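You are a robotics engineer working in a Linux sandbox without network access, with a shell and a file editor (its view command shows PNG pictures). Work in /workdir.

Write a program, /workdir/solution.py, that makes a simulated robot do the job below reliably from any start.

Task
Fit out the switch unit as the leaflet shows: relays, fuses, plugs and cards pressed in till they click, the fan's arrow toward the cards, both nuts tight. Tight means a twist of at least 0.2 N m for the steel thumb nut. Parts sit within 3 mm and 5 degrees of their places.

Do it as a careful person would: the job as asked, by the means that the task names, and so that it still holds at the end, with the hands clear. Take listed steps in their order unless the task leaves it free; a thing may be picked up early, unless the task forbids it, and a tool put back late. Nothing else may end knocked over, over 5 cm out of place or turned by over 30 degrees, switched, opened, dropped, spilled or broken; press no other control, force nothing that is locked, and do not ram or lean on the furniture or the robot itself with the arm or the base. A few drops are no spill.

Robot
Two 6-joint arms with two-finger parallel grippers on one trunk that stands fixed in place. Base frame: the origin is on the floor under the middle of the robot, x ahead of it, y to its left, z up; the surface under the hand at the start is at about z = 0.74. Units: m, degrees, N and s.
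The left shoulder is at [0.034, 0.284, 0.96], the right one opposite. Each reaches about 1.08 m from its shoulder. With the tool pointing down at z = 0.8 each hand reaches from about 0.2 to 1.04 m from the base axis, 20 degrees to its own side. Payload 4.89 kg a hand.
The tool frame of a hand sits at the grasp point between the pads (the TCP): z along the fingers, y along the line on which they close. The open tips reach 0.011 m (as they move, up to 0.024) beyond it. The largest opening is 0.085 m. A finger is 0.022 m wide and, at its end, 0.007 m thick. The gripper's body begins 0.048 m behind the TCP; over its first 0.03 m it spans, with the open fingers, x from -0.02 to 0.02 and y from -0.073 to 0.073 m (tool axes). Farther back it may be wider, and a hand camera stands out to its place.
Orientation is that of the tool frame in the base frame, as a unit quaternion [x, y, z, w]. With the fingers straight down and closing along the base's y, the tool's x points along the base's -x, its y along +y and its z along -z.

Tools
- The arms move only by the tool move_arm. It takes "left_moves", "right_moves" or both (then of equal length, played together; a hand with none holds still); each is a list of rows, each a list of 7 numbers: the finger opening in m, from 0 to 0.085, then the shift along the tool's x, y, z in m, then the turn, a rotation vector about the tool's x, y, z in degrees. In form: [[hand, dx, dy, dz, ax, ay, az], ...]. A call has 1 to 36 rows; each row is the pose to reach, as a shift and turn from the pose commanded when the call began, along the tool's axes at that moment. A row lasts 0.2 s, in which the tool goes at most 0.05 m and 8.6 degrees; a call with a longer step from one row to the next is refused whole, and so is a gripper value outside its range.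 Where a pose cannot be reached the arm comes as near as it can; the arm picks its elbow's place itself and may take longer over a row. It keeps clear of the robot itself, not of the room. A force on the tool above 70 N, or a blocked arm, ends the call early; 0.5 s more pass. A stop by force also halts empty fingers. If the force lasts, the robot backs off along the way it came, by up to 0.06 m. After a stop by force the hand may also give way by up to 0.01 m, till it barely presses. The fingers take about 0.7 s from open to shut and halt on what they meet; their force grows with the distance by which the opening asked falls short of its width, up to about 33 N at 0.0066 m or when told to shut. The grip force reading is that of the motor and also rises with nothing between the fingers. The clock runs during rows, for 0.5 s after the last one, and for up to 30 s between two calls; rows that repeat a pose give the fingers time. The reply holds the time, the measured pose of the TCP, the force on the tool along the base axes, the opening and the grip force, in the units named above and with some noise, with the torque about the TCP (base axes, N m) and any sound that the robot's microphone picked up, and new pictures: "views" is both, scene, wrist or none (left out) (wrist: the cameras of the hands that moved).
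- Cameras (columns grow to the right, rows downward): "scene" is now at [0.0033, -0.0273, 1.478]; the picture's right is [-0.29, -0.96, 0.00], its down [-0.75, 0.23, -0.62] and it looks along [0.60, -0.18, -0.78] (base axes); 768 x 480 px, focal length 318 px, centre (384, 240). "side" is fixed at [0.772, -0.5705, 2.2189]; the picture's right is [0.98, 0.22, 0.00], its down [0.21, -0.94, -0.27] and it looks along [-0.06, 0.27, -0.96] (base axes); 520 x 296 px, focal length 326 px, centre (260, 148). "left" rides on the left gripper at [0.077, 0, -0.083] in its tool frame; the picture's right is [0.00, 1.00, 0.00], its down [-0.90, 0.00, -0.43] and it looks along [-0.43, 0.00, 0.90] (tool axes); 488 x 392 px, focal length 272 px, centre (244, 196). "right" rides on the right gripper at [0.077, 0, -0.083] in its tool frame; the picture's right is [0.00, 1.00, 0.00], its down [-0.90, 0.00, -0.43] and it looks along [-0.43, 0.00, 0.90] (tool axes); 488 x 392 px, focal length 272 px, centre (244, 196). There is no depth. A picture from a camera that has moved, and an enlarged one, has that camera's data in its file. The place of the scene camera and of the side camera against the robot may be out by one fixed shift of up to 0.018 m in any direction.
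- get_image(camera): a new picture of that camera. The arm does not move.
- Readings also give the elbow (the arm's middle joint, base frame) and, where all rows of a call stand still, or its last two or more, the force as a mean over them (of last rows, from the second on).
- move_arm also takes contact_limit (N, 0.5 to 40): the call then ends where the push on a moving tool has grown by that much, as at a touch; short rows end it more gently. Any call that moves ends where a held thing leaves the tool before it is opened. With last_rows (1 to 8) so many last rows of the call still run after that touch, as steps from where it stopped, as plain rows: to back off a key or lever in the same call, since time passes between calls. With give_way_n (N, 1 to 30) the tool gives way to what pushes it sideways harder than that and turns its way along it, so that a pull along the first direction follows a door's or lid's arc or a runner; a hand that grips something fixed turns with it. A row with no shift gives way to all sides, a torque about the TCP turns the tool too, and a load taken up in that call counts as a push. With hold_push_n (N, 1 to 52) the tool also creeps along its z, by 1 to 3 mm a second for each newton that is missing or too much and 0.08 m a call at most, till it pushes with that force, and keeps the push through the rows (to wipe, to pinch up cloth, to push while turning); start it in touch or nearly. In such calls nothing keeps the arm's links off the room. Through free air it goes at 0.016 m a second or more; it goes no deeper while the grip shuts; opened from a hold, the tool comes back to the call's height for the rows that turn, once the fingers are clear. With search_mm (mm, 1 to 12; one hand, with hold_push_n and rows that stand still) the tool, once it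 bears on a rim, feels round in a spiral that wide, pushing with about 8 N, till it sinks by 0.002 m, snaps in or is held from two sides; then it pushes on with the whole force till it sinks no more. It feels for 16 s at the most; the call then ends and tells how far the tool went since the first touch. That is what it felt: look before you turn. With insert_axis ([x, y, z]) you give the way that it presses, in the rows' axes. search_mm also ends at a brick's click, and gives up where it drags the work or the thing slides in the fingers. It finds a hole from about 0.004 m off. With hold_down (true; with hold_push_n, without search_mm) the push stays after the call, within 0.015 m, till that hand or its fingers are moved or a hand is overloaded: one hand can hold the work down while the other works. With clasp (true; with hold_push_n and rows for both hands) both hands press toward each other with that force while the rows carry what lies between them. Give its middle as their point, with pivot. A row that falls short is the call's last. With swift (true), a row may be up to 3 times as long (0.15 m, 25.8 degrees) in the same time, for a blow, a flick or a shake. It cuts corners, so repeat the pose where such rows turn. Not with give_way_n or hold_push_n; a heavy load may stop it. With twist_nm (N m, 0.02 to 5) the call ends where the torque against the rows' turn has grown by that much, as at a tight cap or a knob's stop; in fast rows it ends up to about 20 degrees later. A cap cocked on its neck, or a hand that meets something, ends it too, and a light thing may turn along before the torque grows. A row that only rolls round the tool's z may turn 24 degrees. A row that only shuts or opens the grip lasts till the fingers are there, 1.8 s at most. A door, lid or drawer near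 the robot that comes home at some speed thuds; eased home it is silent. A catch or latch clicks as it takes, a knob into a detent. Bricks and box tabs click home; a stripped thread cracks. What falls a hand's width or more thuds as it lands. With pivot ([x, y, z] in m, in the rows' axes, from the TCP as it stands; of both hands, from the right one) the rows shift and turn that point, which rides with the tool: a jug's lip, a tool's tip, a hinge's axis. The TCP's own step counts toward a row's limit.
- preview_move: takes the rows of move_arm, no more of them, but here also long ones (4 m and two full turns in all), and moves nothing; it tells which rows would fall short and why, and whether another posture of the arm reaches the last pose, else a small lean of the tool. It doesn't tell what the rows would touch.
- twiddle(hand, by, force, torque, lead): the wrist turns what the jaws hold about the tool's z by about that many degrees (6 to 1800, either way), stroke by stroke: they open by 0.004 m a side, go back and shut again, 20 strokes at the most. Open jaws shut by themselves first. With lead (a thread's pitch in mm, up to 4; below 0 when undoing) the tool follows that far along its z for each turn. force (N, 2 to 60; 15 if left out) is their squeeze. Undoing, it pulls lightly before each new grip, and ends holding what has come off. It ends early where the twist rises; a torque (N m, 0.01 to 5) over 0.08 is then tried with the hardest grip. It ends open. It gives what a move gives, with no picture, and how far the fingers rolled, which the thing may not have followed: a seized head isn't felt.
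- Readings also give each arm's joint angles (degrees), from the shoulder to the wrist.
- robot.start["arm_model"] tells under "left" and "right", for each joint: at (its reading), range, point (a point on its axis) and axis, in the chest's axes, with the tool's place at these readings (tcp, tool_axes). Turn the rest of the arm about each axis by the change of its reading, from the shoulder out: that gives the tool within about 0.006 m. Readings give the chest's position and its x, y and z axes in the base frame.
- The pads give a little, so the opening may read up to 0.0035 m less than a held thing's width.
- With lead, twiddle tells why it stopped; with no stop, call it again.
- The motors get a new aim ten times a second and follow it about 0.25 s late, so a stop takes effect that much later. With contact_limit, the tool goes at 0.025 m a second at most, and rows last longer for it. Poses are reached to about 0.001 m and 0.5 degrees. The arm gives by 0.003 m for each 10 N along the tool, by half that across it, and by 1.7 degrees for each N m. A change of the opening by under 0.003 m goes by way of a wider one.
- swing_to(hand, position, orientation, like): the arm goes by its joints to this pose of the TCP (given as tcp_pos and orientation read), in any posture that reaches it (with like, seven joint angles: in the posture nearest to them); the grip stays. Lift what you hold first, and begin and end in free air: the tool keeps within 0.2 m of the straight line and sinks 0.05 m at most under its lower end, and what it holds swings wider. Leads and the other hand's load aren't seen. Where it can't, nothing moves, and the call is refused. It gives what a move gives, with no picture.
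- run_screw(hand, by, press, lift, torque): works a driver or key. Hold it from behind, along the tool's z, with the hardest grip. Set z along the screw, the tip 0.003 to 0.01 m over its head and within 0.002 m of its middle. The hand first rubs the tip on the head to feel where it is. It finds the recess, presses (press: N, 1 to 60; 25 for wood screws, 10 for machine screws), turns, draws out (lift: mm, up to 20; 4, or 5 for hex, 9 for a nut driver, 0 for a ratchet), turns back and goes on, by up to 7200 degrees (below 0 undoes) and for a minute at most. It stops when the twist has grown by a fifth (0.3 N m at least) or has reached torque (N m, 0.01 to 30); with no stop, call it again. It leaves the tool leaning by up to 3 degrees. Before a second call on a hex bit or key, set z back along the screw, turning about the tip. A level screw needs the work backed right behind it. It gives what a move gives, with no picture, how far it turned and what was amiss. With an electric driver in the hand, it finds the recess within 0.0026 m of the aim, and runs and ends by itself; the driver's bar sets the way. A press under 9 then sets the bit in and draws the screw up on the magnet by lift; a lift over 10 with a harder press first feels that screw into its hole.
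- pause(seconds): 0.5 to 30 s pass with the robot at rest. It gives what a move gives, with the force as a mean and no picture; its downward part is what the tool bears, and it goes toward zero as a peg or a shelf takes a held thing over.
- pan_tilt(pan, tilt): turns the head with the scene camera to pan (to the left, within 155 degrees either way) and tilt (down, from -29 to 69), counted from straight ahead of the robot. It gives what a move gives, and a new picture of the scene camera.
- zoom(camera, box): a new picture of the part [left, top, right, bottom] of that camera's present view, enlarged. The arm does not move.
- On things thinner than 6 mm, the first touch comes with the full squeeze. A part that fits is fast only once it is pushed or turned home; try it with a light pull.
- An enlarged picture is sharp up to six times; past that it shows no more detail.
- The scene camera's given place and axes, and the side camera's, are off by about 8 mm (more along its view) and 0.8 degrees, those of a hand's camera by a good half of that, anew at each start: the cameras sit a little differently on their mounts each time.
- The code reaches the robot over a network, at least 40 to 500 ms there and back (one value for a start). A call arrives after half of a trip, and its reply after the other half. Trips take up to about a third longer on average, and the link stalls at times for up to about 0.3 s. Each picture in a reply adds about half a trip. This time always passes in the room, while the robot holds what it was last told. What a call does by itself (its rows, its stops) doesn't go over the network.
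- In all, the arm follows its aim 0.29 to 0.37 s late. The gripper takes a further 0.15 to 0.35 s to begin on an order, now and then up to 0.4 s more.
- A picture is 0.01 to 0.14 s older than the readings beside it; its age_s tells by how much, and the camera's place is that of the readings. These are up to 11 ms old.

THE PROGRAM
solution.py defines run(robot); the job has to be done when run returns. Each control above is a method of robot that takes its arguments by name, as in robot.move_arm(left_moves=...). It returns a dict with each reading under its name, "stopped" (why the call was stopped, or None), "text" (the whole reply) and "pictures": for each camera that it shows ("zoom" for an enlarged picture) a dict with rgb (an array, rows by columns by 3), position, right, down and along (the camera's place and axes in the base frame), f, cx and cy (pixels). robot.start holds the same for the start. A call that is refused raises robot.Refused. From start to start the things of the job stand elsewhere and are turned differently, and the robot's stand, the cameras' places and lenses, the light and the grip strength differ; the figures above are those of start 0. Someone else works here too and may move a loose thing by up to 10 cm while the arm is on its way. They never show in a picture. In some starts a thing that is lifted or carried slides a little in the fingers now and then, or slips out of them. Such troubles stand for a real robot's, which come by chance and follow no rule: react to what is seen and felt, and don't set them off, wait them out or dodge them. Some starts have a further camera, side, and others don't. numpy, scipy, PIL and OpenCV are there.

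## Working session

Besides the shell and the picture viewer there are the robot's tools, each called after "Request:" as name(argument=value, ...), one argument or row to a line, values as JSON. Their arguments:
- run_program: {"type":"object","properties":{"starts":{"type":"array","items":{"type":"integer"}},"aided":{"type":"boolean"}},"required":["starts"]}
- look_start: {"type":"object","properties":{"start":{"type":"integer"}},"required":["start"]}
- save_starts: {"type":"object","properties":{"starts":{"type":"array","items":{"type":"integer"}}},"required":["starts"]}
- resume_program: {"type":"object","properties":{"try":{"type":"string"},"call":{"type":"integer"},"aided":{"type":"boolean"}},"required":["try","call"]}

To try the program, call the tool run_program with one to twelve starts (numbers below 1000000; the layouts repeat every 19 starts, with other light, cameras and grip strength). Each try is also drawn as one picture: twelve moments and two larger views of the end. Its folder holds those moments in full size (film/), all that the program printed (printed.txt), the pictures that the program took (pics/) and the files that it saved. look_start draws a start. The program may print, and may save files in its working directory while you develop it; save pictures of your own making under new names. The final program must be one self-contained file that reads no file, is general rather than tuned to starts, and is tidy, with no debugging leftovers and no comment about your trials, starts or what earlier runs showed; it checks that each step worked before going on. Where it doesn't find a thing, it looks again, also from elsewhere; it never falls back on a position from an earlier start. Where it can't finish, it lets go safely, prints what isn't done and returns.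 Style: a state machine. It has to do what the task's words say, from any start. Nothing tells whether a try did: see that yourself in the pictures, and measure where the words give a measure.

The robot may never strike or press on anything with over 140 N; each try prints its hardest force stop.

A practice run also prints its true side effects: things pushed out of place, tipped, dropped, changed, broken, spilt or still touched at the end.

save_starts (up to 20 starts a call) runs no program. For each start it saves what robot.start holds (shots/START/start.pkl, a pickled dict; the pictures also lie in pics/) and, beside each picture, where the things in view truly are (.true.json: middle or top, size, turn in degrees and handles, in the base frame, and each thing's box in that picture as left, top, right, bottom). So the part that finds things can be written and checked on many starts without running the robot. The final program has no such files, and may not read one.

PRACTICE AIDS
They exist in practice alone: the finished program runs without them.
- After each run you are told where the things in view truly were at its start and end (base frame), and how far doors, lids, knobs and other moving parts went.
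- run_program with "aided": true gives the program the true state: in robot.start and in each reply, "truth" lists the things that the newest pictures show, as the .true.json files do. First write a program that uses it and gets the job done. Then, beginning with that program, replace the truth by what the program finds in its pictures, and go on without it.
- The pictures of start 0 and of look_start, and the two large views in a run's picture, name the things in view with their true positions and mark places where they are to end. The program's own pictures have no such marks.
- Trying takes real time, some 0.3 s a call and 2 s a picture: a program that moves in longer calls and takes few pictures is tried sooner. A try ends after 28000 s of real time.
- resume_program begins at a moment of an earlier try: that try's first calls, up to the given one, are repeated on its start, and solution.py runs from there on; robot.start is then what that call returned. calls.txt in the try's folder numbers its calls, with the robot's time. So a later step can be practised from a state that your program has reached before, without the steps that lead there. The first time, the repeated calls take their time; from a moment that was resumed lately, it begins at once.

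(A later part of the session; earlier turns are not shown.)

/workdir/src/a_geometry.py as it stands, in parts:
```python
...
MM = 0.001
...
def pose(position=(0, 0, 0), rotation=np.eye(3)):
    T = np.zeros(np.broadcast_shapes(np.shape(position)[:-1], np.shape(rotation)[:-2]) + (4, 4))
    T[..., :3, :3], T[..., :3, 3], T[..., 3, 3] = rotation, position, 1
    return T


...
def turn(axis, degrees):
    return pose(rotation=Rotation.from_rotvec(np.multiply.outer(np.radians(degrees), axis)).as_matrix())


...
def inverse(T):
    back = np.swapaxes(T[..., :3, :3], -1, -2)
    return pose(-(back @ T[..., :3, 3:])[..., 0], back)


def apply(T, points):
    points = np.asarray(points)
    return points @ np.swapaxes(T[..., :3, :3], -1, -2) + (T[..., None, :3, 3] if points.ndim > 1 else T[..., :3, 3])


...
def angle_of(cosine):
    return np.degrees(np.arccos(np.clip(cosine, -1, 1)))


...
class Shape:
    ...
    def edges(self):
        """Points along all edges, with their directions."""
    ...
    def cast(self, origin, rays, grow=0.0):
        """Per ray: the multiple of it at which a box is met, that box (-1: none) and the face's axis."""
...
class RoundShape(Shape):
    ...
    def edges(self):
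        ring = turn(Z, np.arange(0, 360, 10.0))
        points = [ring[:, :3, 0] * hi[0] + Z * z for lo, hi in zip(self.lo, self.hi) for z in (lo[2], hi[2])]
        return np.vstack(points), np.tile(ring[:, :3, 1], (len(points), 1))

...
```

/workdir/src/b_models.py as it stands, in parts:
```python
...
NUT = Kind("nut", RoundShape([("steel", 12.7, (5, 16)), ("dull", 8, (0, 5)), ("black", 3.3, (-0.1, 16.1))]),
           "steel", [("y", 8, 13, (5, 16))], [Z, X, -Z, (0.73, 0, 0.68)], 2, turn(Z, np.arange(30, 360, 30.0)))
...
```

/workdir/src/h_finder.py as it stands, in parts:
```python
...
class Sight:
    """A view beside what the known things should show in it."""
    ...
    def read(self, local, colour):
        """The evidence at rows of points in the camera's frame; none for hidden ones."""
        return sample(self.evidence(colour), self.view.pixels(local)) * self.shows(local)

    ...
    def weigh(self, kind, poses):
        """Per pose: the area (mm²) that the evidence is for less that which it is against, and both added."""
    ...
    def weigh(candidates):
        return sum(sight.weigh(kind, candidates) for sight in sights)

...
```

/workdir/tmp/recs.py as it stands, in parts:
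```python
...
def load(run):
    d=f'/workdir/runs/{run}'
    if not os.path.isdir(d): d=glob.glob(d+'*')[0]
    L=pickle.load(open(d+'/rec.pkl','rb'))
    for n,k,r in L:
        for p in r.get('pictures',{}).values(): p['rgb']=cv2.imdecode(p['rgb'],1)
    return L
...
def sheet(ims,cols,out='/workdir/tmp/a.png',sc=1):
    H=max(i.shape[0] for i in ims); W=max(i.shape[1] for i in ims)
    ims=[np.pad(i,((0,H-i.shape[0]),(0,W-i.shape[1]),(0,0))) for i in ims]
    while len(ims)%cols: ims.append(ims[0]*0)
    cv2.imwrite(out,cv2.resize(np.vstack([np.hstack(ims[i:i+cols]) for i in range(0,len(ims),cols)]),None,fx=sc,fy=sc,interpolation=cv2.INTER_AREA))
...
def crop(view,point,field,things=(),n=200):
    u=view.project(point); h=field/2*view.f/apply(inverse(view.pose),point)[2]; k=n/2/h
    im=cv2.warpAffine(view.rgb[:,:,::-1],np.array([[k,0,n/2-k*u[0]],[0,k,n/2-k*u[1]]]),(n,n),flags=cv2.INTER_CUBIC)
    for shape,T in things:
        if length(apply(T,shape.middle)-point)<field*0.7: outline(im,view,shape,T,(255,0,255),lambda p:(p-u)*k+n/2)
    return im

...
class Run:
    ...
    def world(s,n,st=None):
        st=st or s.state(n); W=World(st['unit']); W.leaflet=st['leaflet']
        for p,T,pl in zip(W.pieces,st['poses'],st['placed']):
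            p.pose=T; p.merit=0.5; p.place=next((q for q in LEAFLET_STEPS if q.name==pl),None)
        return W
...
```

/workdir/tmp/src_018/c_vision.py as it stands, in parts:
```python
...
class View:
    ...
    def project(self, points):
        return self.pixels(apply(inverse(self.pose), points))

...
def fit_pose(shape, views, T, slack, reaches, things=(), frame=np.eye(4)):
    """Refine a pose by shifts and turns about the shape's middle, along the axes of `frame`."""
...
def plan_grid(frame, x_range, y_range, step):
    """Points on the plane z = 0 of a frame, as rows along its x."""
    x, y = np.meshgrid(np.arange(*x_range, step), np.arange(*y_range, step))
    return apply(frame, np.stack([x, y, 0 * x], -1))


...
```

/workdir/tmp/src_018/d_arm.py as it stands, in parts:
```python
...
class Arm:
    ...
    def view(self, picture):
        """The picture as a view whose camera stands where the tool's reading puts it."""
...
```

```bash
cd /workdir; cat src/k_hands.py; cat dev/drop.py dev/drop2.py dev/skip3.py
```

```text
# ---------------------------------------------------------------- handling a part

NUT_TORQUE = 0.3
NUT_PITCH = 1.0
# Where to try a card at its guides, in mm across it and along it.
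PECKS = ((0, 0), (0, -1.2), (0, 1.2), (0, 0), (0, -2.4), (0, 2.4), (2.2, 0), (-2.2, 0))


def back_out(arm, distance):
    """Draw the hand out from among things, as far as it can reach."""
    way = way_out(arm.pose)
    while distance > 0.02 and arm.reserve(pose(way * distance) @ arm.pose) < -0.008:
        distance -= 0.01
    return arm.move(pose(way * distance) @ arm.pose, step=0.02)


class Hold:
    """A piece on its way in one hand, following a plan. `held` is its pose in the tool frame, `grasped` the first such."""

    def __init__(self, pilot, plan):
        self.pilot, self.world, self.plan = pilot, pilot.world, plan
        self.arm, self.piece, self.kind, self.held = plan.arm, plan.piece, plan.piece.kind, plan.held
        self.grasped, self.trust, self.latched = None, 1.0, False

    @property
    def pose(self):
        return self.arm.pose @ self.held

    @property
    def firm(self):
        return -0.004 < self.arm.width - self.plan.width < 0.008

    def check(self, reply):
        if not self.firm or "left the tool" in str(reply["stopped"]):
            raise Setback(f"the {self.kind.name} has slipped out")

    def picture(self, T):
        return self.arm.picture(apply(T, self.kind.shape.middle), 2.2 * self.kind.shape.radius + 0.02)

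    def take(self, views):
        """Make sure from above that the piece is still where the views showed it, then grip and lift it."""
        arm, piece, shape, tool = self.arm, self.piece, self.kind.shape, self.plan.tool
        self.pilot.travel(arm, pose(way_out(tool) * HOVER) @ tool, self.plan.opening)
        view = self.picture(piece.pose)
        seen, quality = fit_pose(shape, [view], piece.pose, (3, 3, 0.01, 0.01, 0.01, 4), (0.004, 0.002, 1.2 * MM),
                                 self.world.things(piece))
        moved = length(apply(seen, shape.middle) - apply(piece.pose, shape.middle))
        purity = purity_at(self.kind, piece.pose, [Sight(view, self.world, piece)])
        log("hover", piece, seen, quality, purity)
        if moved > 3 * MM or quality + max(purity, -0.1) < 0.25:
            raise Setback(f"the {self.kind.name} is not where it was")
        better = sharpen(Match(self.kind, piece.pose), [*views, view], self.world, piece).pose
        tool = better @ inverse(piece.pose) @ tool
        arm.settle(pose(way_out(tool) * HOVER) @ tool, MM, 1)
        self.reach_down(tool)
        self.close()
        piece.pose, piece.held = None, True
        self.check(back_out(arm, HOVER))

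    def reach_down(self, tool):
        """Bring the open fingers round the piece. Upright ones go right down to a thin piece's foot, not to ride over it."""
        arm, low = self.arm, headroom(tool, self.plan.width) - self.world.level
        target = shift(z=-low * (low < 4 * MM and lean(tool) < 25 and self.plan.rest is not None)) @ tool
        if (arm.feel(pose(way_out(tool) * 0.012) @ tool, 4)["stopped"]
                or arm.feel(target, 3, 0.003)["stopped"] and arm.pose[2, 3] > tool[2, 3] + 2 * MM):
            raise Setback("the fingers have met something")
        miss = inverse(arm.pose) @ tool
        self.held = shift(miss[0, 3], 0, miss[2, 3]) @ turn(Y, rotation_vector(miss)[1]) @ self.held

    def close(self):
        """Shut the fingers, and tell from their opening which faces they hold."""
        self.arm.set_fingers(0)
        axis = np.abs(self.held[1, :3]).argmax()
        lo, hi = min((box for normal, *box in self.kind.faces if normal == axis),
                     key=lambda box: abs(box[1][axis] - box[0][axis] - self.arm.width))
        self.grasped = self.held = shift(y=-apply(self.held, (lo + hi) / 2)[1]) @ self.held
        self.plan = self.plan._replace(width=hi[axis] - lo[axis])
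        log("gripped", self)
        if not self.firm:
            raise Setback(f"the fingers have missed the {self.kind.name}")

    def measure(self):
        """See how the piece lies between the pads."""
        view = self.picture(self.pose)
        held, quality = held_pose(self.kind, view, self.world, self.grasped, self.held, self.plan.width, self.trust)
        log("measure", self, held, quality)
        if quality < 0.08:
            raise Setback(f"the {self.kind.name} can't be made out in the hand")
        self.held = held

    def carry(self, T):
        try:
            self.pilot.travel(self.arm, T @ inverse(self.held), load=(self.kind.shape, self.held))
        finally:
            self.check(self.arm.rig.reading)

    def line_up(self, T):
        """Bring the piece exactly to a pose in free air."""
        self.carry(shift(z=0.012) @ T)
        self.measure()
        self.check(self.arm.move(T @ inverse(self.held)))
        self.arm.settle(T @ inverse(self.held), 0.4 * MM, 3)

    def lower(self, T, limit, step):
        """Sink the piece straight to the height of a pose, or till it meets the limit (N). Returns the height left."""
        self.check(self.arm.feel(shift(z=T[2, 3] - self.pose[2, 3]) @ self.arm.pose, limit, step))
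        return self.pose[2, 3] - T[2, 3]

    def peck(self, mouth):
        """Try a card lightly at its guides till it sinks in; a spiral search would swing it between the pads."""
        endwise = abs(self.held[1, 1]) > 0.7
        for x, y in PECKS:
            self.check(self.arm.move(mouth @ shift(x * MM, y * MM, 2.5 * MM) @ inverse(self.held)))
            left = np.inf
            for limit in (4, 10, 10, 10) if endwise else (2, 4, 5, 5):
                before, left = left, self.lower(shift(z=-8 * MM) @ mouth, limit, 0.4 * MM)
                log("pecked", self, mouth)
                if left < 2 * MM:
                    return True
                if left > before - 0.5 * MM:
                    break
        return False

    def enter(self, place, seat):
        """Lower the piece into the mouth of its place, with a push or a search if it bears on the rim."""
        inside = 0.8 * place.depth if place.clicks else HOME
        left = self.lower(shift(z=-2 * MM) @ seat, 6, 0.003) - 2 * MM
        log("lowered", self, seat)
        if left > inside and place.clicks:
            left = self.lower(shift(z=-2 * MM) @ seat, 13, 1.2 * MM) - 2 * MM
            log("pushed", self, seat)
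        for _ in range(0 if self.kind in CARDS else 2):
            if left > inside:
                self.check(self.arm.search(10, 3))
                log("searched", self, seat)
                left = self.lower(shift(z=-2 * MM) @ seat, 6, 0.003) - 2 * MM
        return left < max(inside, 4 * MM)

    def insert(self, place, seat):
        """Set the piece in its place and press it down. False if it stays out."""
        clicks = self.arm.rig.clicks
        self.line_up(shift(z=place.depth + 5 * MM) @ seat)
        log("lined up", self, seat)
        if (self.kind in CARDS and not self.peck(shift(z=place.depth) @ seat)) or not self.enter(place, seat):
            return False
        self.lower(shift(z=-0.012) @ seat, 26 if place.clicks else 10, 1.2 * MM)
        log("pressed", self, seat)
        self.check(self.arm.relax())
        log("relaxed", self, seat)
        offset = self.pose[:3, 3] - seat[:3, 3]
        near = length(offset[:2]) < 3 * MM and -3 * MM < offset[2] < 6 * MM
        self.latched = self.arm.rig.clicks > clicks or (place.clicks and near and offset[2] < HOME and self.is_fast())
        return self.latched or near

    def is_fast(self):
        """Does the piece stay down under a light pull?"""
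        arm, before = self.arm, self.arm.pose
        stopped = arm.feel(shift(z=4 * MM) @ before, 4, 0.7 * MM)["stopped"]
        log("pulled", self, before @ self.held)
        return bool(stopped) and self.firm and arm.pose[2, 3] < before[2, 3] + 2 * MM

    def start_nut(self, place, seat):
        """Set the nut on its stud and turn it till a light pull shows that the thread has caught."""
        arm, stud = self.arm, shift(z=place.depth) @ seat
        tool = arm.with_roll(stud[:3, 3], -Z, 160.0)
        tool = pose(stud[:3, 3] - apply(tool, self.held[:3, 3])) @ tool
        self.line_up(shift(z=4 * MM) @ tool @ self.held)
        log("lined up", self, seat)
        self.lower(shift(z=-5 * MM) @ stud, 2, 1.5 * MM)
        log("lowered", self, seat)
        self.check(arm.play([arm.pose] * 5, hold_push_n=3))
        for _ in range(2):
            self.check(arm.spin(160, self.held[:3, 3], 3))
            log("spun", self, seat)
        self.check(arm.relax())
        return self.is_fast()

    def set_down(self, spot):
        self.carry(shift(z=0.025) @ spot)
        self.lower(shift(z=-0.012) @ spot, 2.5, 0.003)
        self.release(self.plan.width + 0.014)
        back_out(self.arm, HOVER)

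    def release(self, opening):
        self.piece.pose, self.piece.held = self.pose, False
        self.arm.set_fingers(opening)


def tighten(pilot, arm, seat):
    """Run down a nut that is on its thread, with the fingertips just over the bar. True once it takes the torque."""
    tool = arm.with_roll(seat[:3, 3] + Z * (5 * MM + tip_reach(0.026)), -Z, 0.0)
    pilot.travel(arm, shift(z=0.03) @ tool, 0.04)
    for _ in range(8):
        tool = arm.with_roll(tool[:3, 3], -Z, arm.roll(arm.pose))
        if arm.feel(tool, 4)["stopped"]:
            return False
        arm.settle(tool)
        reply = arm.rig.call("twiddle", hand=arm.name, by=900, force=15, torque=NUT_TORQUE, lead=NUT_PITCH)
        arm.opening = arm.width
        log("twiddled", arm, reply)
        if reply["stopped"]:
            return "torque asked for" in reply["stopped"]
    return False


def press(pilot, arm, tool, force):
    """Press on a part with shut fingertips, which touch it at this pose of the tool."""
    pilot.travel(arm, shift(z=0.02) @ tool, 0.0)
    arm.settle(shift(z=0.02) @ tool)
    arm.feel(shift(z=-0.003) @ tool, 3, 0.003)
    log("touched", arm, tool)
    arm.feel(shift(z=-0.02) @ arm.pose, force, 1.2 * MM)
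    log("tip pressed", arm, tool)
    back_out(arm, 0.04)

# dev only: let go of parts in mid-carry, to practise recovery
_rng = np.random.default_rng(_SEED); _dropped = collections.Counter(); _carry = Hold.carry
def _carry2(self, T):
    if self.plan.rest is None and any(w in self.kind.name for w in _KINDS) and _dropped[self.piece] < _TIMES and _rng.random() < _CHANCE:
        arm = self.arm; corners = self.pilot.route(arm, T @ inverse(self.held), arm.width, (self.kind.shape, self.held))
        way = [arm.pose]
        for c in corners: way += arm.between(way[-1], c) + [c]
        way = way[1:]
        if len(way) > 5:
            k = int(_rng.integers(0, min(len(way), 34) - 3)); way = way[:k + 3]
            steps = inverse(arm.pose) @ np.array(way)
            rows = np.column_stack([np.where(np.arange(len(way)) < k, 0, self.plan.width + 0.006), steps[:, :3, 3], rotation_vector(steps)])
            _dropped[self.piece] += 1
            arm.rig.call('move_arm', **{arm.name + '_moves': rows.tolist()})
            _say('DROPPED', self.kind.name, _mm(apply(inverse(self.world.bench), apply(self.pose, self.kind.heart))))
            arm.set_fingers(0)
            raise Setback(f"the {self.kind.name} has slipped out")
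    _carry(self, T)
Hold.carry = _carry2

# dev only: tumble the nuts onto the bench
_rng = np.random.default_rng()
def _ins(self):
    hold = self.hold; arm = hold.arm
    p = self.planner.free_spot(hold.plan, hold.held, None)[:3, 3] + Z * _rng.uniform(0.06, 0.14)
    T = arm.with_roll(p, -Z, 0.0) @ turn(Y, _rng.choice([-1, 1]) * _rng.uniform(25, 60))
    if arm.reserve(T) < 0: T = arm.with_roll(p, -Z, 0.0)
    hold.carry(T @ hold.held); arm.set_fingers(0.04)
    _say('DROPPED', _mm(apply(inverse(self.world.bench), p))); arm.set_fingers(0)
    raise Setback('slipped')
Job.insert = _ins

_run2 = run
def run(robot):
    undone = Job.undone
    Job.undone = lambda self: [p for p in undone(self) if p.name in [LEAFLET_STEPS[i].name for i in _ONLY]]
    Job.review = Job.finish
    _run2(robot)
```

```bash
cd /workdir; cat src/c_vision.py; cat tmp/k1.py tmp/k2.py tmp/k3.py
```

```text
# ---------------------------------------------------------------- pictures

# Per colour: its hue, the half width of that, and the least saturation.
HUES = {"red": (357, 11, 0.15), "orange": (23, 11, 0.22), "yellow": (49, 12, 0.28), "green": (115, 27, 0.14),
        "board": (150, 19, 0.24), "blue": (215, 17, 0.26), "purple": (268, 24, 0.2)}
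TABLE_COLOUR = np.array([0.432, 0.51, 0.485])
STRIDE = 3


def likeness(hsv, colour):
    """How much each pixel (hue in degrees, saturation and value in 0..1) looks like the colour."""
    hue, saturation, value = hsv[..., 0], hsv[..., 1], hsv[..., 2]
    chroma = value * saturation
    if colour in HUES:
        middle, half, least = HUES[colour]
        return (ramp(np.abs(wrap(hue - middle)), half + 4, half - 3) * ramp(saturation, least, least + 0.12)
                * ramp(chroma, *((0.025, 0.06) if colour == "green" else (0.04, 0.09))))
    if colour == "vivid":
        return ramp(saturation, 0.24, 0.36) * ramp(chroma, 0.05, 0.09)
    if colour == "dark":
        return ramp(value, 0.3, 0.22)
    if colour == "black":
        not_bench = np.maximum(ramp(np.abs(hue - 155), 15, 40), ramp(chroma, 0.05, 0.02))
        return ramp(value, 0.6, 0.42) * ramp(chroma, 0.13, 0.08) * not_bench
    neutral = ramp(saturation * np.cos(np.radians(hue - 161)), 0.115, 0.06) * ramp(saturation, 0.22, 0.13)
    if colour == "white":
        return ramp(value, 0.36, 0.52) * neutral
    beige = ramp(saturation, 0.085, 0.125) * ramp(value, 0.42, 0.55) * ramp(np.abs(hue - 55), 28, 16)
    return ramp(value, 0.14, 0.24) * neutral * (1 - beige)


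class View:
    """A picture, and its camera's pose corrected by `error` (true pose in the frame of the stated one)."""

    def __init__(self, picture, error=np.eye(4), gains=1.0):
        self.rgb = np.asarray(picture["rgb"])
        axes = np.stack([picture["right"], picture["down"], picture["along"]], 1)
        self.stated = pose(picture["position"], Rotation.from_matrix(axes).as_matrix())
        self.pose = self.stated @ error
        self.f, self.centre = picture["f"], np.array([picture["cx"], picture["cy"]]) - 0.5
        self.size = np.array(self.rgb.shape[1::-1])
        self.smooth = cv2.GaussianBlur((self.rgb / 255 * gains).astype(np.float32), (0, 0), 0.7)
        self.hidden_by = []
        self._masks, self._layers = {}, {}

    def mask(self, colour):
        if colour not in self._masks:
            self._masks = dict(list(self._masks.items())[-3:])
            self._masks[colour] = (255 * likeness(cv2.cvtColor(self.smooth, cv2.COLOR_RGB2HSV), colour)).astype(np.uint8)
        return self._masks[colour] / np.float32(255)

    def edge_field(self, blur):
        """Per pixel: a vector up to 1 long, at twice the angle of the edges within `blur` pixels of it."""
        root = np.sqrt(self.smooth + 0.01)
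        across, down = (cv2.Sobel(root, cv2.CV_32F, *order, scale=1 / 8) for order in ((1, 0), (0, 1)))
        tensor = np.stack([down ** 2 - across ** 2, -2 * across * down, down ** 2 + across ** 2], -1).sum(2)
        tensor = cv2.GaussianBlur(tensor, (0, 0), blur)
        return tensor[..., :2] / (tensor[..., 2:] + 3e-4 / blur)

    def alignment(self, field, points, tangents):
        """From -1 to 1: how well an edge field runs along the tangents at rows of points, all in the camera's frame."""
        pixels = self.pixels(points)
        x, y = np.moveaxis(tangents[..., :2] * points[..., 2:] - points[..., :2] * tangents[..., 2:], -1, 0)
        cosine, sine = np.moveaxis(sample(field, pixels), -1, 0)
        return (cosine * (x * x - y * y) + sine * 2 * x * y) / (x * x + y * y + 1e-12) * self.inside(pixels)

    def pixels(self, local):
        return self.centre + self.f * local[..., :2] / np.maximum(local[..., 2:], 1e-3)

    def project(self, points):
        return self.pixels(apply(inverse(self.pose), points))

    def rays(self, pixels):
        flat = (np.asarray(pixels) - self.centre) / self.f
        return np.concatenate([flat, np.ones_like(flat[..., :1])], -1) @ self.pose[:3, :3].T

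    def on_level(self, pixels, height):
        rays = self.rays(pixels)
        return self.pose[:3, 3] + rays * (height - self.pose[2, 3]) / rays[..., 2:]

    def inside(self, pixels, margin=0):
        return np.all((pixels >= margin) & (pixels <= self.size - 1 - margin), -1)

    def unhidden(self, points, things=()):
        """Which points have a free line of sight past the things, each (shape, pose)."""
        eye = self.pose[:3, 3]
        return first_hits(eye, points - eye, [*self.hidden_by, *things], 0.3 * MM)[0] > 0.99

    def coarse(self):
        """The middles of the picture's cells of STRIDE x STRIDE pixels."""
        return np.stack(np.meshgrid(*(np.arange(STRIDE // 2, n, STRIDE) for n in self.size)), -1)

    def render(self, things):
        """The depth and the colour that the things give each cell."""
        depths, colours = np.full(self.coarse.shape[:2], 9.0, np.float32), np.full(self.coarse.shape[:2], "none", "U8")
        for shape, T in [*self.hidden_by, *things]:
            key = shape, T.tobytes(), self.pose.tobytes()
            if key not in self._layers:
                depth, colour = first_hits(self.pose[:3, 3], self.rays(self.coarse).reshape(-1, 3), [(shape, T)])
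                cells = np.flatnonzero(np.isfinite(depth))
                self._layers[key] = cells, depth[cells], colour[cells]
            cells, depth, colour = self._layers[key]
            nearer = depth < depths.flat[cells]
            depths.flat[cells[nearer]], colours.flat[cells[nearer]] = depth[nearer], colour[nearer]
        return depths, colours


def first_hits(eye, rays, things, grow=0.0):
    """Per ray from the eye: the multiple of it at which one of the things is met, and the colour there."""
    depths, colours = np.full(len(rays), np.inf), np.full(len(rays), "none", "U8")
    directions = unit_vector(rays)
    for shape, T in things:
        way = apply(T, shape.middle) - eye
        near = np.flatnonzero(way @ way - (directions @ way) ** 2 < (shape.radius + grow) ** 2)
        if len(near):
            depth, box, _ = shape.cast(apply(inverse(T), eye), rays[near] @ T[:3, :3], grow)
            nearer = depth < depths[near]
            depths[near[nearer]], colours[near[nearer]] = depth[nearer], shape.colours[box[nearer]]
    return depths, colours


def sample(image, pixels):
    pixels = pixels.astype(np.float32)
    return cv2.remap(image, pixels[..., 0], pixels[..., 1], cv2.INTER_LINEAR, borderMode=cv2.BORDER_REPLICATE)


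class Edges:
    """The edges of a shape that a view should show, and the best matches within `reach` (m) of each."""

    def __init__(self, view, shape, T, reach, things=()):
        self.view = view
        points, tangents = shape.edges
        world = apply(T, points)
        pixels = view.project(world)
        along = view.project(apply(T, points + tangents * MM)) - pixels
        depth = apply(inverse(view.pose), world)[:, 2]
        keep = view.inside(pixels, 3) & (depth > 0.02) & (np.linalg.norm(along, axis=1) * depth / view.f > 0.25 * MM)
        eye = apply(inverse(T), view.pose[:3, 3])
        keep[keep] = shape.cast(eye, points[keep] - eye, -0.15 * MM)[0] > 0.997
        keep[keep] = view.unhidden(world[keep], things)
        index = np.flatnonzero(keep)
        along = unit_vector(along[index])
        normals = along[:, ::-1] * (1, -1)
        hits = [shape.cast(eye, view.rays(pixels[index] + normals * side) @ T[:3, :3]) for side in (-1.5, 1.5)]
        before, after = (shape.colours[box] for _, box, _ in hits)
        with np.errstate(invalid="ignore"):
            crease = (hits[0][2] != hits[1][2]) | (np.abs(hits[0][0] - hits[1][0]) > 0.004)
        keep = ((before != after) | crease) & ~(np.isin(before, ("none", "dull")) & np.isin(after, ("none", "dull")))
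        self.index = index[keep]
        self.points, self.normals = points[self.index], normals[keep]
        self.pixel_size = depth[self.index] / view.f
        self.start = pixels[self.index]
        self.outline = (before != after)[keep]
        if len(self.index):
            self._match(along[keep], before[keep], after[keep], reach)

    def _match(self, along, before, after, reach):
        span = int(np.clip(reach / np.median(self.pixel_size), 3, 60)) + 3
        offsets = np.arange(-span, span + 1.0)
        line = self.start[:, None] + offsets[:, None] * self.normals[:, None]
        profile = sum(sample(self.view.smooth, line + along[:, None] * k) for k in (-1.5, 0, 1.5)) / 3
        root = np.sqrt(profile + 0.01)
        slope = np.linalg.norm(root[:, 2:] - root[:, :-2], axis=2)
        left, middle, right = slope[:, 1:-3], slope[:, 2:-2], slope[:, 3:-1]
        score = np.where((middle > left) & (middle >= right), middle / (middle + 0.06), 0)
        score *= self.view.inside(line[:, 3:-3], 1)
        hsv = cv2.cvtColor(profile, cv2.COLOR_RGB2HSV)
        for colour in set(before) | set(after):
            if colour in HUES or colour in ("black", "white", "grey"):
                like = likeness(hsv, colour)
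                for mine, other, here, there in ((before, after, like[:, 1:-5], like[:, 5:-1]),
                                                 (after, before, like[:, 5:-1], like[:, 1:-5])):
                    rows = mine == colour
                    score[rows] *= 1 - (0.5 if colour == "grey" else 0.9) * (1 - here[rows])
                    rows &= other != colour
                    score[rows] *= 1 - (0.6 if colour in HUES else 0.3) * there[rows]
        best = np.argsort(-score, axis=1)[:, :4]
        peak = offsets[3:-3] + 0.5 * (left - right) / np.minimum(left - 2 * middle + right, -1e-6)
        self.offsets = np.take_along_axis(peak, best, 1)
        self.scores = np.take_along_axis(score, best, 1) * np.where(self.outline, 1, 0.6)[:, None]

    def moved(self, to_camera):
        """How far (pixels) each edge point lies from where it was sought, along its normal."""
        return ((self.view.pixels(apply(to_camera, self.points)) - self.start) * self.normals).sum(1)

    def pull(self, moved, spread):
        """Per edge point: the way to its match (pixels) and how much that counts (0..1)."""
        miss = self.offsets - moved[:, None]
        width = np.maximum(spread / self.pixel_size, 0.7)[:, None]
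        weight = self.scores * np.exp(-0.5 * (miss / width) ** 2) + 1e-12
        total = weight.sum(1)
        return (weight * miss).sum(1) / total, total / (total + 0.12)

    def support(self):
        """The edge points that lie on edges in the view against those that don't; level edges count most."""
        found = self.pull(np.zeros(len(self.index)), 0.3 * MM)[1] if len(self.index) else np.zeros(0)
        return 0.1 * (found - 0.15).sum() + (found - 0.3) @ np.abs(self.normals[:, 1])


def fit(shape, views, place, slack, reaches, things=()):
    """Fit numbers x, starting from zero and known to within `slack`, so the shape's edges meet the views'.

    place(x) gives the shape's pose and the camera's pose for each view. Returns x and the share of
    the outline that was matched.
    """
    slack = np.asarray(slack, float)
    x, quality = np.zeros(len(slack)), 0.0

    def relative(values):
        T, cameras = place(values)
        return [inverse(camera) @ T for camera in cameras]

    for reach in reaches:
        found = [Edges(view, shape, view.pose @ C, reach, things) for view, C in zip(views, relative(x))]
        used = [i for i, edges in enumerate(found) if len(edges.index)]
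        if not used:
            break
        for spread in reach * np.array([0.6, 0.45, 0.3, 0.2, 0.15]):
            now, varied = relative(x), [relative(x + step) for step in np.diag(slack * 0.01)]
            information, push, matched = np.eye(len(x)), -x / slack, []
            for i in used:
                edges = found[i]
                moved = edges.moved(now[i])
                miss, weight = edges.pull(moved, spread)
                matched.append(weight[edges.outline])
                slopes = np.stack([edges.moved(other[i]) - moved for other in varied], 1) / 0.01
                weight = weight / (0.3 + (max(spread, 0.3 * MM) / edges.pixel_size) ** 2) * min(1, 60 / len(weight))
                information += slopes.T @ (slopes * weight[:, None])
                push += slopes.T @ (weight * miss)
            x = x + np.linalg.solve(information, push) * slack
            matched = np.concatenate(matched)
            quality = matched.sum() / (len(matched) + 10)
    return x, quality


def fit_pose(shape, views, T, slack, reaches, things=(), frame=np.eye(4)):
    """Refine a pose by shifts and turns about the shape's middle, along the axes of `frame`."""
    pivot = pose(apply(T, shape.middle), frame[:3, :3])
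    rest = inverse(pivot) @ T
    slack = np.concatenate([np.multiply(slack[:3], MM), np.radians(slack[3:])])
    x, quality = fit(shape, views, lambda v: (pivot @ nudge(v) @ rest, [view.pose for view in views]), slack, reaches, things)
    return pivot @ nudge(x) @ rest, quality


def plan_grid(frame, x_range, y_range, step):
    """Points on the plane z = 0 of a frame, as rows along its x."""
    x, y = np.meshgrid(np.arange(*x_range, step), np.arange(*y_range, step))
    return apply(frame, np.stack([x, y, 0 * x], -1))


def find_board(view, height):
    """The unit's rough pose, from the green rectangle of its board; None if there is none."""
    grid = plan_grid(shift(z=height), (0.2, 1.3), (-0.9, 0.9), 2 * MM)
    pixels = view.project(grid)
    green = ((sample(view.mask("board"), pixels) > 0.5) & view.inside(pixels)).astype(np.uint8)
    count, labels, stats, _ = cv2.connectedComponentsWithStats(cv2.morphologyEx(green, cv2.MORPH_OPEN, np.ones((3, 3))))
    if count < 2:
        return None
    board = grid[labels == 1 + stats[1:, cv2.CC_STAT_AREA].argmax()]
    (x, y), sides, angle = cv2.minAreaRect(board[:, :2].astype(np.float32))
    if not (0.32 < max(sides) < 0.39 and 0.15 < min(sides) < 0.22):
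        return None
    rough = shift(x, y, height) @ turn(Z, angle + (90 if sides[0] < sides[1] else 0))
    fits = [fit_pose(UNIT, [view], rough @ turn(Z, flip), (10, 10, 1, 0.01, 0.01, 3), (0.015, 0.008)) for flip in (0, 180)]
    return max(fits, key=lambda result: result[1])[0]
exec(open('/workdir/tmp/recs.py').read())
def sweeps(runs):
    for run in runs:
        R=Run(run); L=open(f'/workdir/runs/{run}/log.txt').read().split('\n'); a=None
        for l in L:
            if not l.startswith('['): continue
            n=int(l[1:l.index(']')])
            if 'DROPPED' in l: at=np.array(l.split('[')[2].strip(']').split(),float)/1000
            if l.endswith('SWEEP'): a=n
            if l.endswith('SWEPT'): yield run,R,a,n,at
if __name__=='__main__':
    ims=[]
    for run,R,a,b,at in sweeps([f'021_start{s}' for s in (7,8,9,10,11,13)]):
        ps=[n for n in R.pics(a,b) if R.calls[n][0]=='get_image']
        im=R.view(ps[0]).rgb[:,:,::-1].copy(); cv2.putText(im,f'{run[9:]}:{ps[0]}',(4,16),0,0.6,(0,0,255),2); ims.append(im[:300]); print(run,a,b,len(ps),end='; ')
    sheet(ims,4,sc=0.8)
__name__='x'
exec(open('/workdir/tmp/k1.py').read())
import time
def rest_of(T): return int(angle_of(T[2,2]))
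ims=[]
def log(tag,*a):
    if tag=='steel': m=a[1]; print('    ',np.round(apply(inverse(W.bench),a[0])*1000),m.kind and f'p{m.purity:.2f} q{m.quality:.2f} tilt {rest_of(m.pose)}',[(rest_of(x.pose),int(x.area)) for x in sorted(a[2],key=lambda m:-m.area)[:4]])
for run,R,a,b,at in sweeps([f'021_start{s}' for s in (7,8,9,10,11,13)]):
    ps=[n for n in R.pics(a,b) if R.calls[n][0]=='get_image']; views=[R.view(n) for n in ps]
    W=R.world(a); nuts=[p for p in W.parts if p.kind is NUT and p.missing]
    print(run,a,len(nuts)); t=time.process_time(); discover(W,views)
    for p in nuts:
        if p.loose:
            vs=best_views(views,p.heart,0.01,W.things(p))[:1]
            for v in vs:
                im=crop(v,p.heart,0.06); u=v.project(p.heart); h=0.03*v.f/apply(inverse(v.pose),p.heart)[2]
                e=Edges(v,NUT.shape,p.pose,MM,[])
                for q in (e.start-u)*100/h+100: cv2.circle(im,tuple(q.astype(int)),1,(255,0,255),-1)
                cv2.putText(im,f'{run[9:]}:{a} {rest_of(p.pose)}',(4,16),0,0.5,(0,0,255),1); ims.append(im)
sheet(ims,7)
__name__='x'
exec(open('/workdir/tmp/k1.py').read())
import pickle
# close-up pairs after the first drop
S=[]
for s in (7,8,9,10,11,13):
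    run=f'021_start{s}'; R=Run(run); first=next(a for r,_,a,b,at in sweeps([run]))
    z=[n for n in R.pics(first) if R.calls[n][0]=='zoom']
    for n in z:
        if n+2 in z and n-2 not in z or (n-2 in z and n-4 in z and n+2 in z and n-6 not in z):
            v=[R.view(n),R.view(n+2)]
            if abs(R.rig(n).left.width-0.085)>0.002 or abs(R.rig(n).right.width-0.085)>0.002: continue
            p=np.mean([x.on_level(x.size/2,R.world(n).level+0.011) for x in v],0)
            S.append((run,n,p))
pickle.dump(S,open('/workdir/tmp/nutpairs.pkl','wb'))
ims=[];R=None
for run,n,p in S:
    R=Run(run)
    for m in (n,n+2):
        im=crop(R.view(m),p,0.055,n=150); cv2.putText(im,f'{run[9:]}:{m}',(4,12),0,0.4,(0,0,255),1); ims.append(im)
sheet(ims,10)
```

```bash
cd /workdir; cat tmp/recs.py; diff tmp/src_018/h_finder.py src/h_finder.py | grep '^<'; diff tmp/src_018/b_models.py src/b_models.py; cat tmp/n4.py
```

```text
import pickle,glob,sys,os
for _f in sorted(glob.glob('/workdir/src/[a-z]_*.py')): exec(open(_f).read())
class _R:
    def __init__(s,start): s.start=start
def load(run):
    d=f'/workdir/runs/{run}'
    if not os.path.isdir(d): d=glob.glob(d+'*')[0]
    L=pickle.load(open(d+'/rec.pkl','rb'))
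    for n,k,r in L:
        for p in r.get('pictures',{}).values(): p['rgb']=cv2.imdecode(p['rgb'],1)
    return L
def view_of(L,i,E=None,cal=None):
    rig=Rig(_R(L[0][2]))
    for n,k,r in L[:i+1]:
        if 'left_tcp_pos' in r: rig.reading=r
    n,k,r=L[i]; cam=k.get('camera','scene'); p=r['pictures'].get('zoom',r['pictures'].get(cam))
    if cam in('left','right'):
        a=getattr(rig,cam)
        if E is not None: a.camera_error=E
        if cal is not None: a.camera_error,a.gains=cal[cam]
        return a.view(p)
    return View(p)
def draw(view,shape,T,things=(),im=None):
    im=view.rgb[:,:,::-1].copy() if im is None else im; e=Edges(view,shape,T,0.001,things)
    if len(e.index):
        m,w=e.pull(np.zeros(len(e.index)),0.0003)
        for p,ww in zip(e.start,w): cv2.circle(im,tuple(np.round(p*16).astype(int)),12,(0,255,0) if ww>0.5 else (255,0,255),-1,cv2.LINE_AA,4)
    return im
def sheet(ims,cols,out='/workdir/tmp/a.png',sc=1):
    H=max(i.shape[0] for i in ims); W=max(i.shape[1] for i in ims)
    ims=[np.pad(i,((0,H-i.shape[0]),(0,W-i.shape[1]),(0,0))) for i in ims]
    while len(ims)%cols: ims.append(ims[0]*0)
    cv2.imwrite(out,cv2.resize(np.vstack([np.hstack(ims[i:i+cols]) for i in range(0,len(ims),cols)]),None,fx=sc,fy=sc,interpolation=cv2.INTER_AREA))
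class Replay:
    Refused=type('Refused',(Exception,),{})
    def __init__(s,L): s.L=L; s.start=L[0][2]; s.i=0
    def __getattr__(s,name):
        def f(**k):
            s.i+=1; n,kk,r=s.L[s.i]; assert n==name,(s.i,n,name); return r
        return f
def survey_of(run):
    L=load(run); C=pickle.load(open(glob.glob(f'/workdir/runs/{run}/cal.pkl')[0],'rb'))
    idx=[i for i,(n,k,r) in enumerate(L) if n=='get_image' and k['camera']!='scene']
    idx=[i for i in idx if L[i+1 if i+1<len(L) else i-1][0]!='get_image']
    return L,C,[view_of(L,i,cal=C['cal']) for i in idx]
def truth_of(L):
    T={}
    for n,k,r in L:
        tr=r.get('truth') or []
        if isinstance(tr,dict): tr=[t for v in tr.values() for t in (v['things'] if isinstance(v,dict) else v)]
        for t in tr: T[(t['name'],tuple(np.round(t['centre'],2)))]=t
    return list(T.values())
def outline(im,view,shape,T,col,f=lambda u:u):
    for c in shape.corners:
        if apply(inverse(view.pose)@T,c)[:,2].min()<0.02: continue
        u=f(view.project(apply(T,c)))
        for i in range(8):
            for b in (1,2,4):
                if not i&b: cv2.line(im,tuple((u[i]*16).astype(int)),tuple((u[i|b]*16).astype(int)),col,1,cv2.LINE_AA,4)
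def crop(view,point,field,things=(),n=200):
    u=view.project(point); h=field/2*view.f/apply(inverse(view.pose),point)[2]; k=n/2/h
    im=cv2.warpAffine(view.rgb[:,:,::-1],np.array([[k,0,n/2-k*u[0]],[0,k,n/2-k*u[1]]]),(n,n),flags=cv2.INTER_CUBIC)
    for shape,T in things:
        if length(apply(T,shape.middle)-point)<field*0.7: outline(im,view,shape,T,(255,0,255),lambda p:(p-u)*k+n/2)
    return im

def world_of(L,C):
    head=[view_of(L,i) for i,(n,k,r) in enumerate(L[:6]) if n=='get_image' and k['camera']=='scene'][0]
    U=find_board(head,0.7702); U2,q=fit_pose(UNIT,[head],U,(15,15,15,0.7,0.7,1),(0.008,0.005,0.003))
    head.pose=C['unit']@inverse(U2)@head.pose; W=World(C['unit']); locate_leaflet(W,head); return W
def error_of(kind,T,truth):
    c=apply(T,kind.shape.middle); t=min(truth,key=lambda t:length(c-t['centre'])); e=(c-t['centre'])*1000
    if length(e)>25: return None
    tilt=angle_of(T[2,2]); dy=wrap((heading(T)-t['yaw'])*(2 if kind is FILTER else len(kind.twins[:2])))/len(kind.twins[:2])
    return t['name'],e,tilt-t['tilt'],dy if t['tilt']<5 else 0,t['tilt']
def log(*a): pass

# ---- new format
class Run:
    def __init__(s,run):
        d=f'/workdir/runs/{run}'; s.calls=[]; s.logs=[]
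        with open(d+'/rec.pks','rb') as f:
            while True:
                try: e=pickle.load(f)
                except (EOFError,pickle.UnpicklingError): break
                (s.logs if e[0]=='log' else s.calls).append(e)
        s.start=s.reply(0)
    def reply(s,n):
        r=dict(s.calls[n][2]); r['pictures']={c:{**p,'rgb':cv2.imdecode(p['rgb'],1)} for c,p in r.get('pictures',{}).items()}; return r
    def state(s,n): return [e[2] for e in s.logs if e[2]['n']<=n][-1]
    def rig(s,n):
        rig=Rig(_R(s.start))
        for _,k,r in s.calls[:n+1]:
            if 'left_tcp_pos' in r: rig.reading=r
        st=[e[2] for e in s.logs if e[2]['n']<=max(n,30)][-1]
        for a in rig.arms: a.camera_error,a.gains=st['cal'][a.name]
        return rig
    def view(s,n):
        cam=s.calls[n][1].get('camera','scene'); r=s.reply(n); p=r['pictures'].get('zoom',r['pictures'].get(cam))
        return getattr(s.rig(n),cam).view(p) if cam in('left','right') else View(p)
    def world(s,n,st=None):
        st=st or s.state(n); W=World(st['unit']); W.leaflet=st['leaflet']
        for p,T,pl in zip(W.pieces,st['poses'],st['placed']):
            p.pose=T; p.merit=0.5; p.place=next((q for q in LEAFLET_STEPS if q.name==pl),None)
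        return W
    def truth(s,n):
        return [r['truth'] for _,k,r in s.calls[:n+1] if r.get('truth')][-1]
    def pics(s,a=0,b=10**6): return [i for i,(n,k,r) in enumerate(s.calls) if a<=i<=b and i and r.get('pictures')]
    def show(s,n,held=None,kind=None):
        v=s.view(n); im=v.rgb[:,:,::-1].copy(); W=s.world(n)
        for shape,T in W.things()[2:]: outline(im,v,shape,T,(255,0,255))
        cv2.putText(im,str(n),(4,16),0,0.6,(0,0,255),2); return im
World.piece_of=lambda self,kind: next(piece for piece in self.pieces if piece.kind is kind)
< NUT_RINGS = np.concatenate([turn(Z, np.arange(count) * 360 / count) @ shift(radius * MM, 0, 16 * MM)
<                             for radius, count in ((12.7, 16), (3.3, 8))]).astype(np.float32)
<         """Per pixel, from -1 to 1: against the colour, or for it where nothing known accounts for it."""
<             known = np.isin(self.colours, (colour, "print", "hand", *LOOKALIKES.get(colour, ()))).astype(np.float32)
<             known = cv2.resize(cv2.dilate(known, np.ones((3, 3))), tuple(self.view.size.tolist()))
<             like = self.view.mask(colour)
<             if colour == "green":
<                 like = np.maximum(like, self.view.mask("board"))
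<             against = (1 - like) * (1 - 0.7 * self.view.mask("vivid") * (1 - known))
<             if colour == "grey":
<                 against *= 1 - self.view.mask("dark")
<             self._evidence[colour] = np.minimum(like - against, 1 - known).astype(np.float32)
<     def weigh_rings(self, poses):
<         """Steel has no colour to go by: a nut is weighed by how well the rim and the hole of its top lie on edges."""
<         local = apply(relative, NUT_RINGS[:, :3, 3])
<         along = self.view.alignment(self.field, local, NUT_RINGS[:, :3, 1] @ relative[:, :3, :3].swapaxes(1, 2))
<         areas = 12.0 * self.shows(local) * (local[..., 2] < 0.42)
<             return self.weigh_rings(poses)
<             net[some], total[some] = sight.weigh_rings(pose(points[some])) + (net[some], total[some])
<     poses = np.concatenate([pose((at - middles) * (1, 1, 0) + Z * level) @ poses for at in (seen, point)])
<             found = nut_spots(world, sights) if NUT in kinds else spots(world, sights, [piece.kind for piece in wanted])
126c126
<            "steel", [("y", 8, 13, (5, 16))], [Z], 1, turn(Z, np.arange(30, 360, 30.0)))
---
>            "steel", [("y", 8, 13, (5, 16))], [Z, X, -Z, (0.73, 0, 0.68)], 2, turn(Z, np.arange(30, 360, 30.0)))
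__name__='x'
exec(open('/workdir/tmp/n1.py').read())
for run,W,views,truth in surveys(sys.argv[1:]):
    t=time.process_time()
    leads=discover(W,views); t1=time.process_time()
    bad=[]
    for p in W.pieces:
        if p.missing: bad.append('MISS '+p.kind.name); continue
        if p.kind is NUT: continue
        ts=[t for t in truth if all(w in t['name'] for w in p.kind.name.split())]
        if ts:
            d=min(length(p.middle-t['centre']) for t in ts)
            if d>0.006: bad.append(f'{p.kind.name} {d*1000:.0f}mm m{p.merit:.2f}')
    for p in W.parts:
        if p.loose and p.kind in CARDS and (p.pose[2,2]<0.99 or W.rack.missing or length((p.middle-W.rack.middle)[:2])>0.08): bad.append('ODD '+p.kind.name)
    print(run[:3],run[9:],' '.join(f"{p.merit:.2f}" for p in W.parts if p.kind in PLUGS),bad,[ps[0].kind.colour for ps,q in leads if any(p.missing for p in ps)],round(t1-t),flush=True)
```

```bash
cd /workdir; export OMP_NUM_THREADS=1 OPENBLAS_NUM_THREADS=1; sed -i "s/; a=None$/; a=None; at=None/" tmp/k1.py; time python3 tmp/k3.py
```

```text
real	0m3.436s
user	0m3.222s
sys	0m0.200s
```

View /workdir/tmp/a.png

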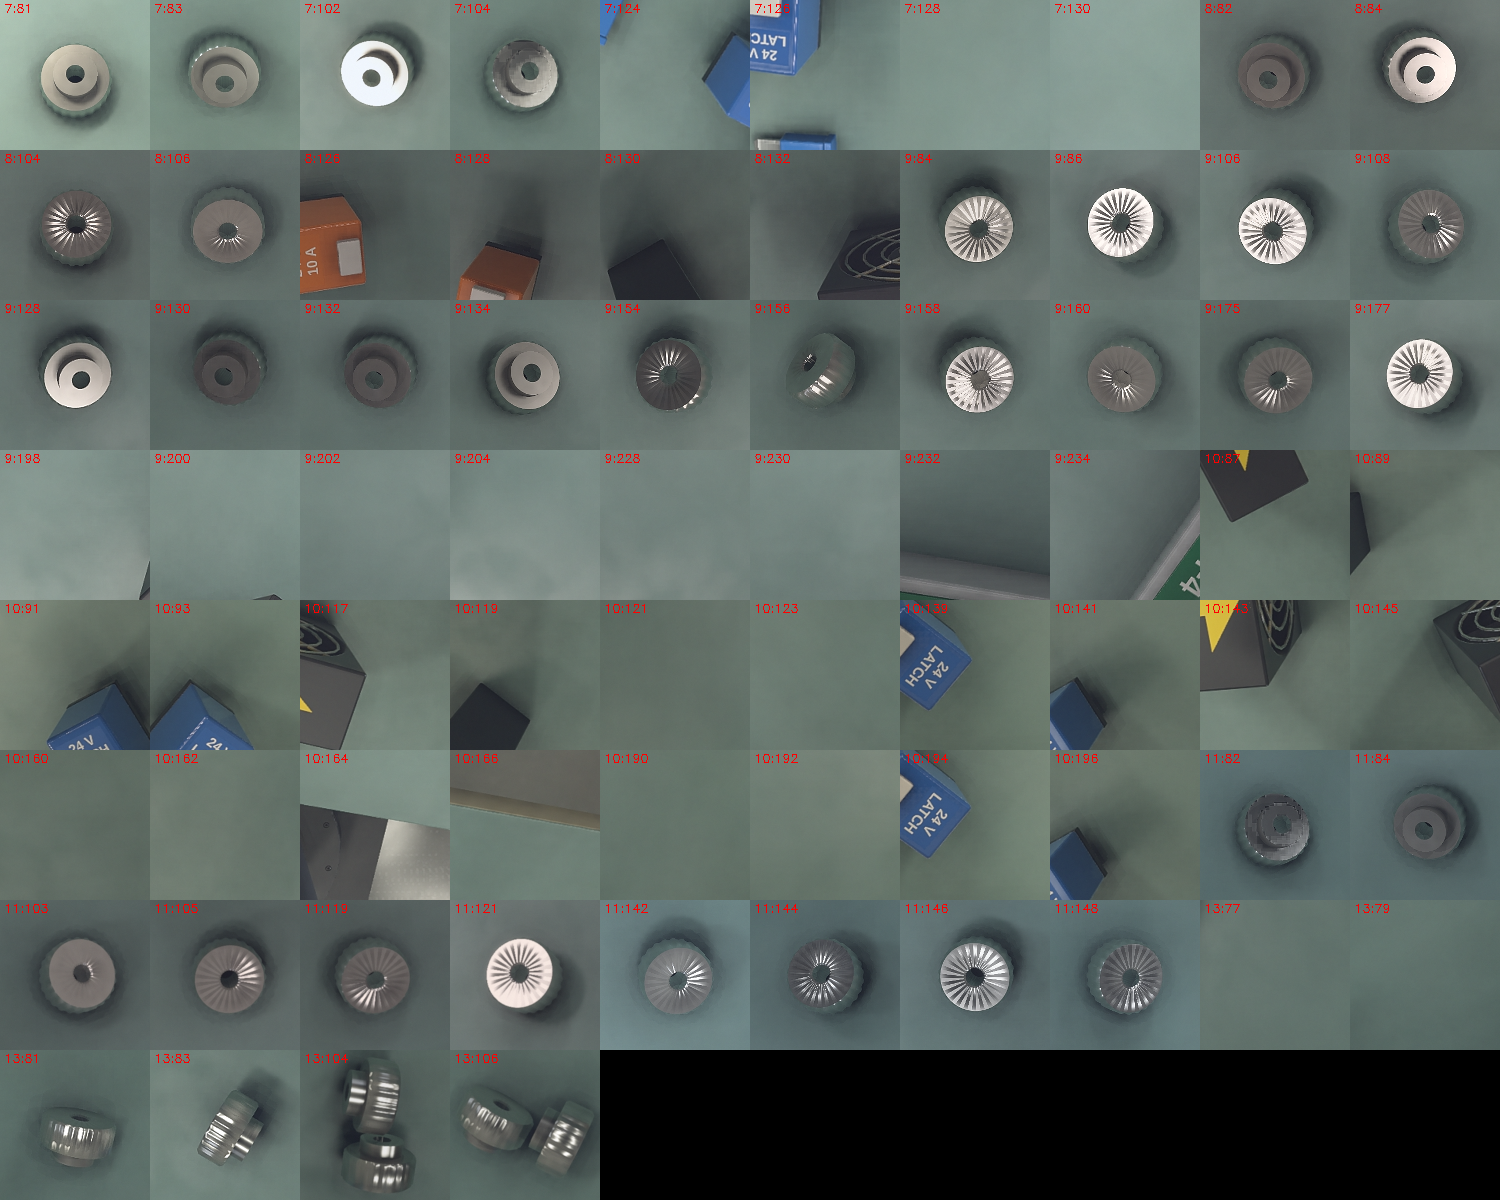

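```bash
cd /workdir; export OMP_NUM_THREADS=1 OPENBLAS_NUM_THREADS=1; cat > tmp/k4.py <<'E'
__name__='x'
exec(open('/workdir/tmp/k1.py').read())
S=pickle.load(open('/workdir/tmp/nutpairs.pkl','rb'))
want={('021_start7',81):2,('021_start8',82):2,('021_start9',128):2,('021_start13',81):1,('021_start9',154):3,('021_start11',119):0}
ims=[]
for run,n,p in S:
    if (run,n) not in want: continue
    R=Run(run); W=R.world(n); vs=[R.view(n),R.view(n+2)]
    for q in W.parts:
        if q.kind is NUT: q.pose=None
    sights=[Sight(v,W) for v in vs]
    r=NUT.rests[want[run,n]]
    poses=(turn(Z,np.arange(0,360,15.))@r)
    g=plan_grid(pose(p*(1,1,0)+Z*W.level),(-.008,.008),(-.008,.008),MM).reshape(-1,3)
    poses=(pose(g)[:,None]@poses).reshape(-1,4,4)
    a=sum(s.weigh(NUT,poses)[0] for s in sights); T=poses[a.argmax()]
    T,q=fit_pose(NUT.shape,vs,T,(2,2,2,2,2,6),(2*MM,1.2*MM))
    print(run,n,round(q,2),np.round((apply(T,NUT.shape.middle)[2]-W.level)*1000,1),angle_of(T[2,2]).round())
    for v in vs:
        c=apply(T,NUT.shape.middle); im=crop(v,c,0.04,n=330); u=v.project(c); h=0.02*v.f/apply(inverse(v.pose),c)[2]
        pts=NUT.shape.edges[0]; eye=apply(inverse(T),v.pose[:3,3]); k=NUT.shape.cast(eye,pts-eye,-0.1*MM)[0]>0.997
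        for w in (v.project(apply(T,pts[k]))-u)*165/h+165: cv2.circle(im,tuple(w.astype(int)),1,(255,0,255),-1)
        ims.append(im)
sheet(ims,4)
E
python3 tmp/k4.py
```

```text
021_start7 81 0.59 8.3 179.0
021_start8 82 0.63 7.3 179.0
021_start9 128 0.62 7.6 180.0
021_start9 154 0.52 11.8 43.0
021_start11 119 0.54 7.6 0.0
021_start13 81 0.57 14.8 90.0
```

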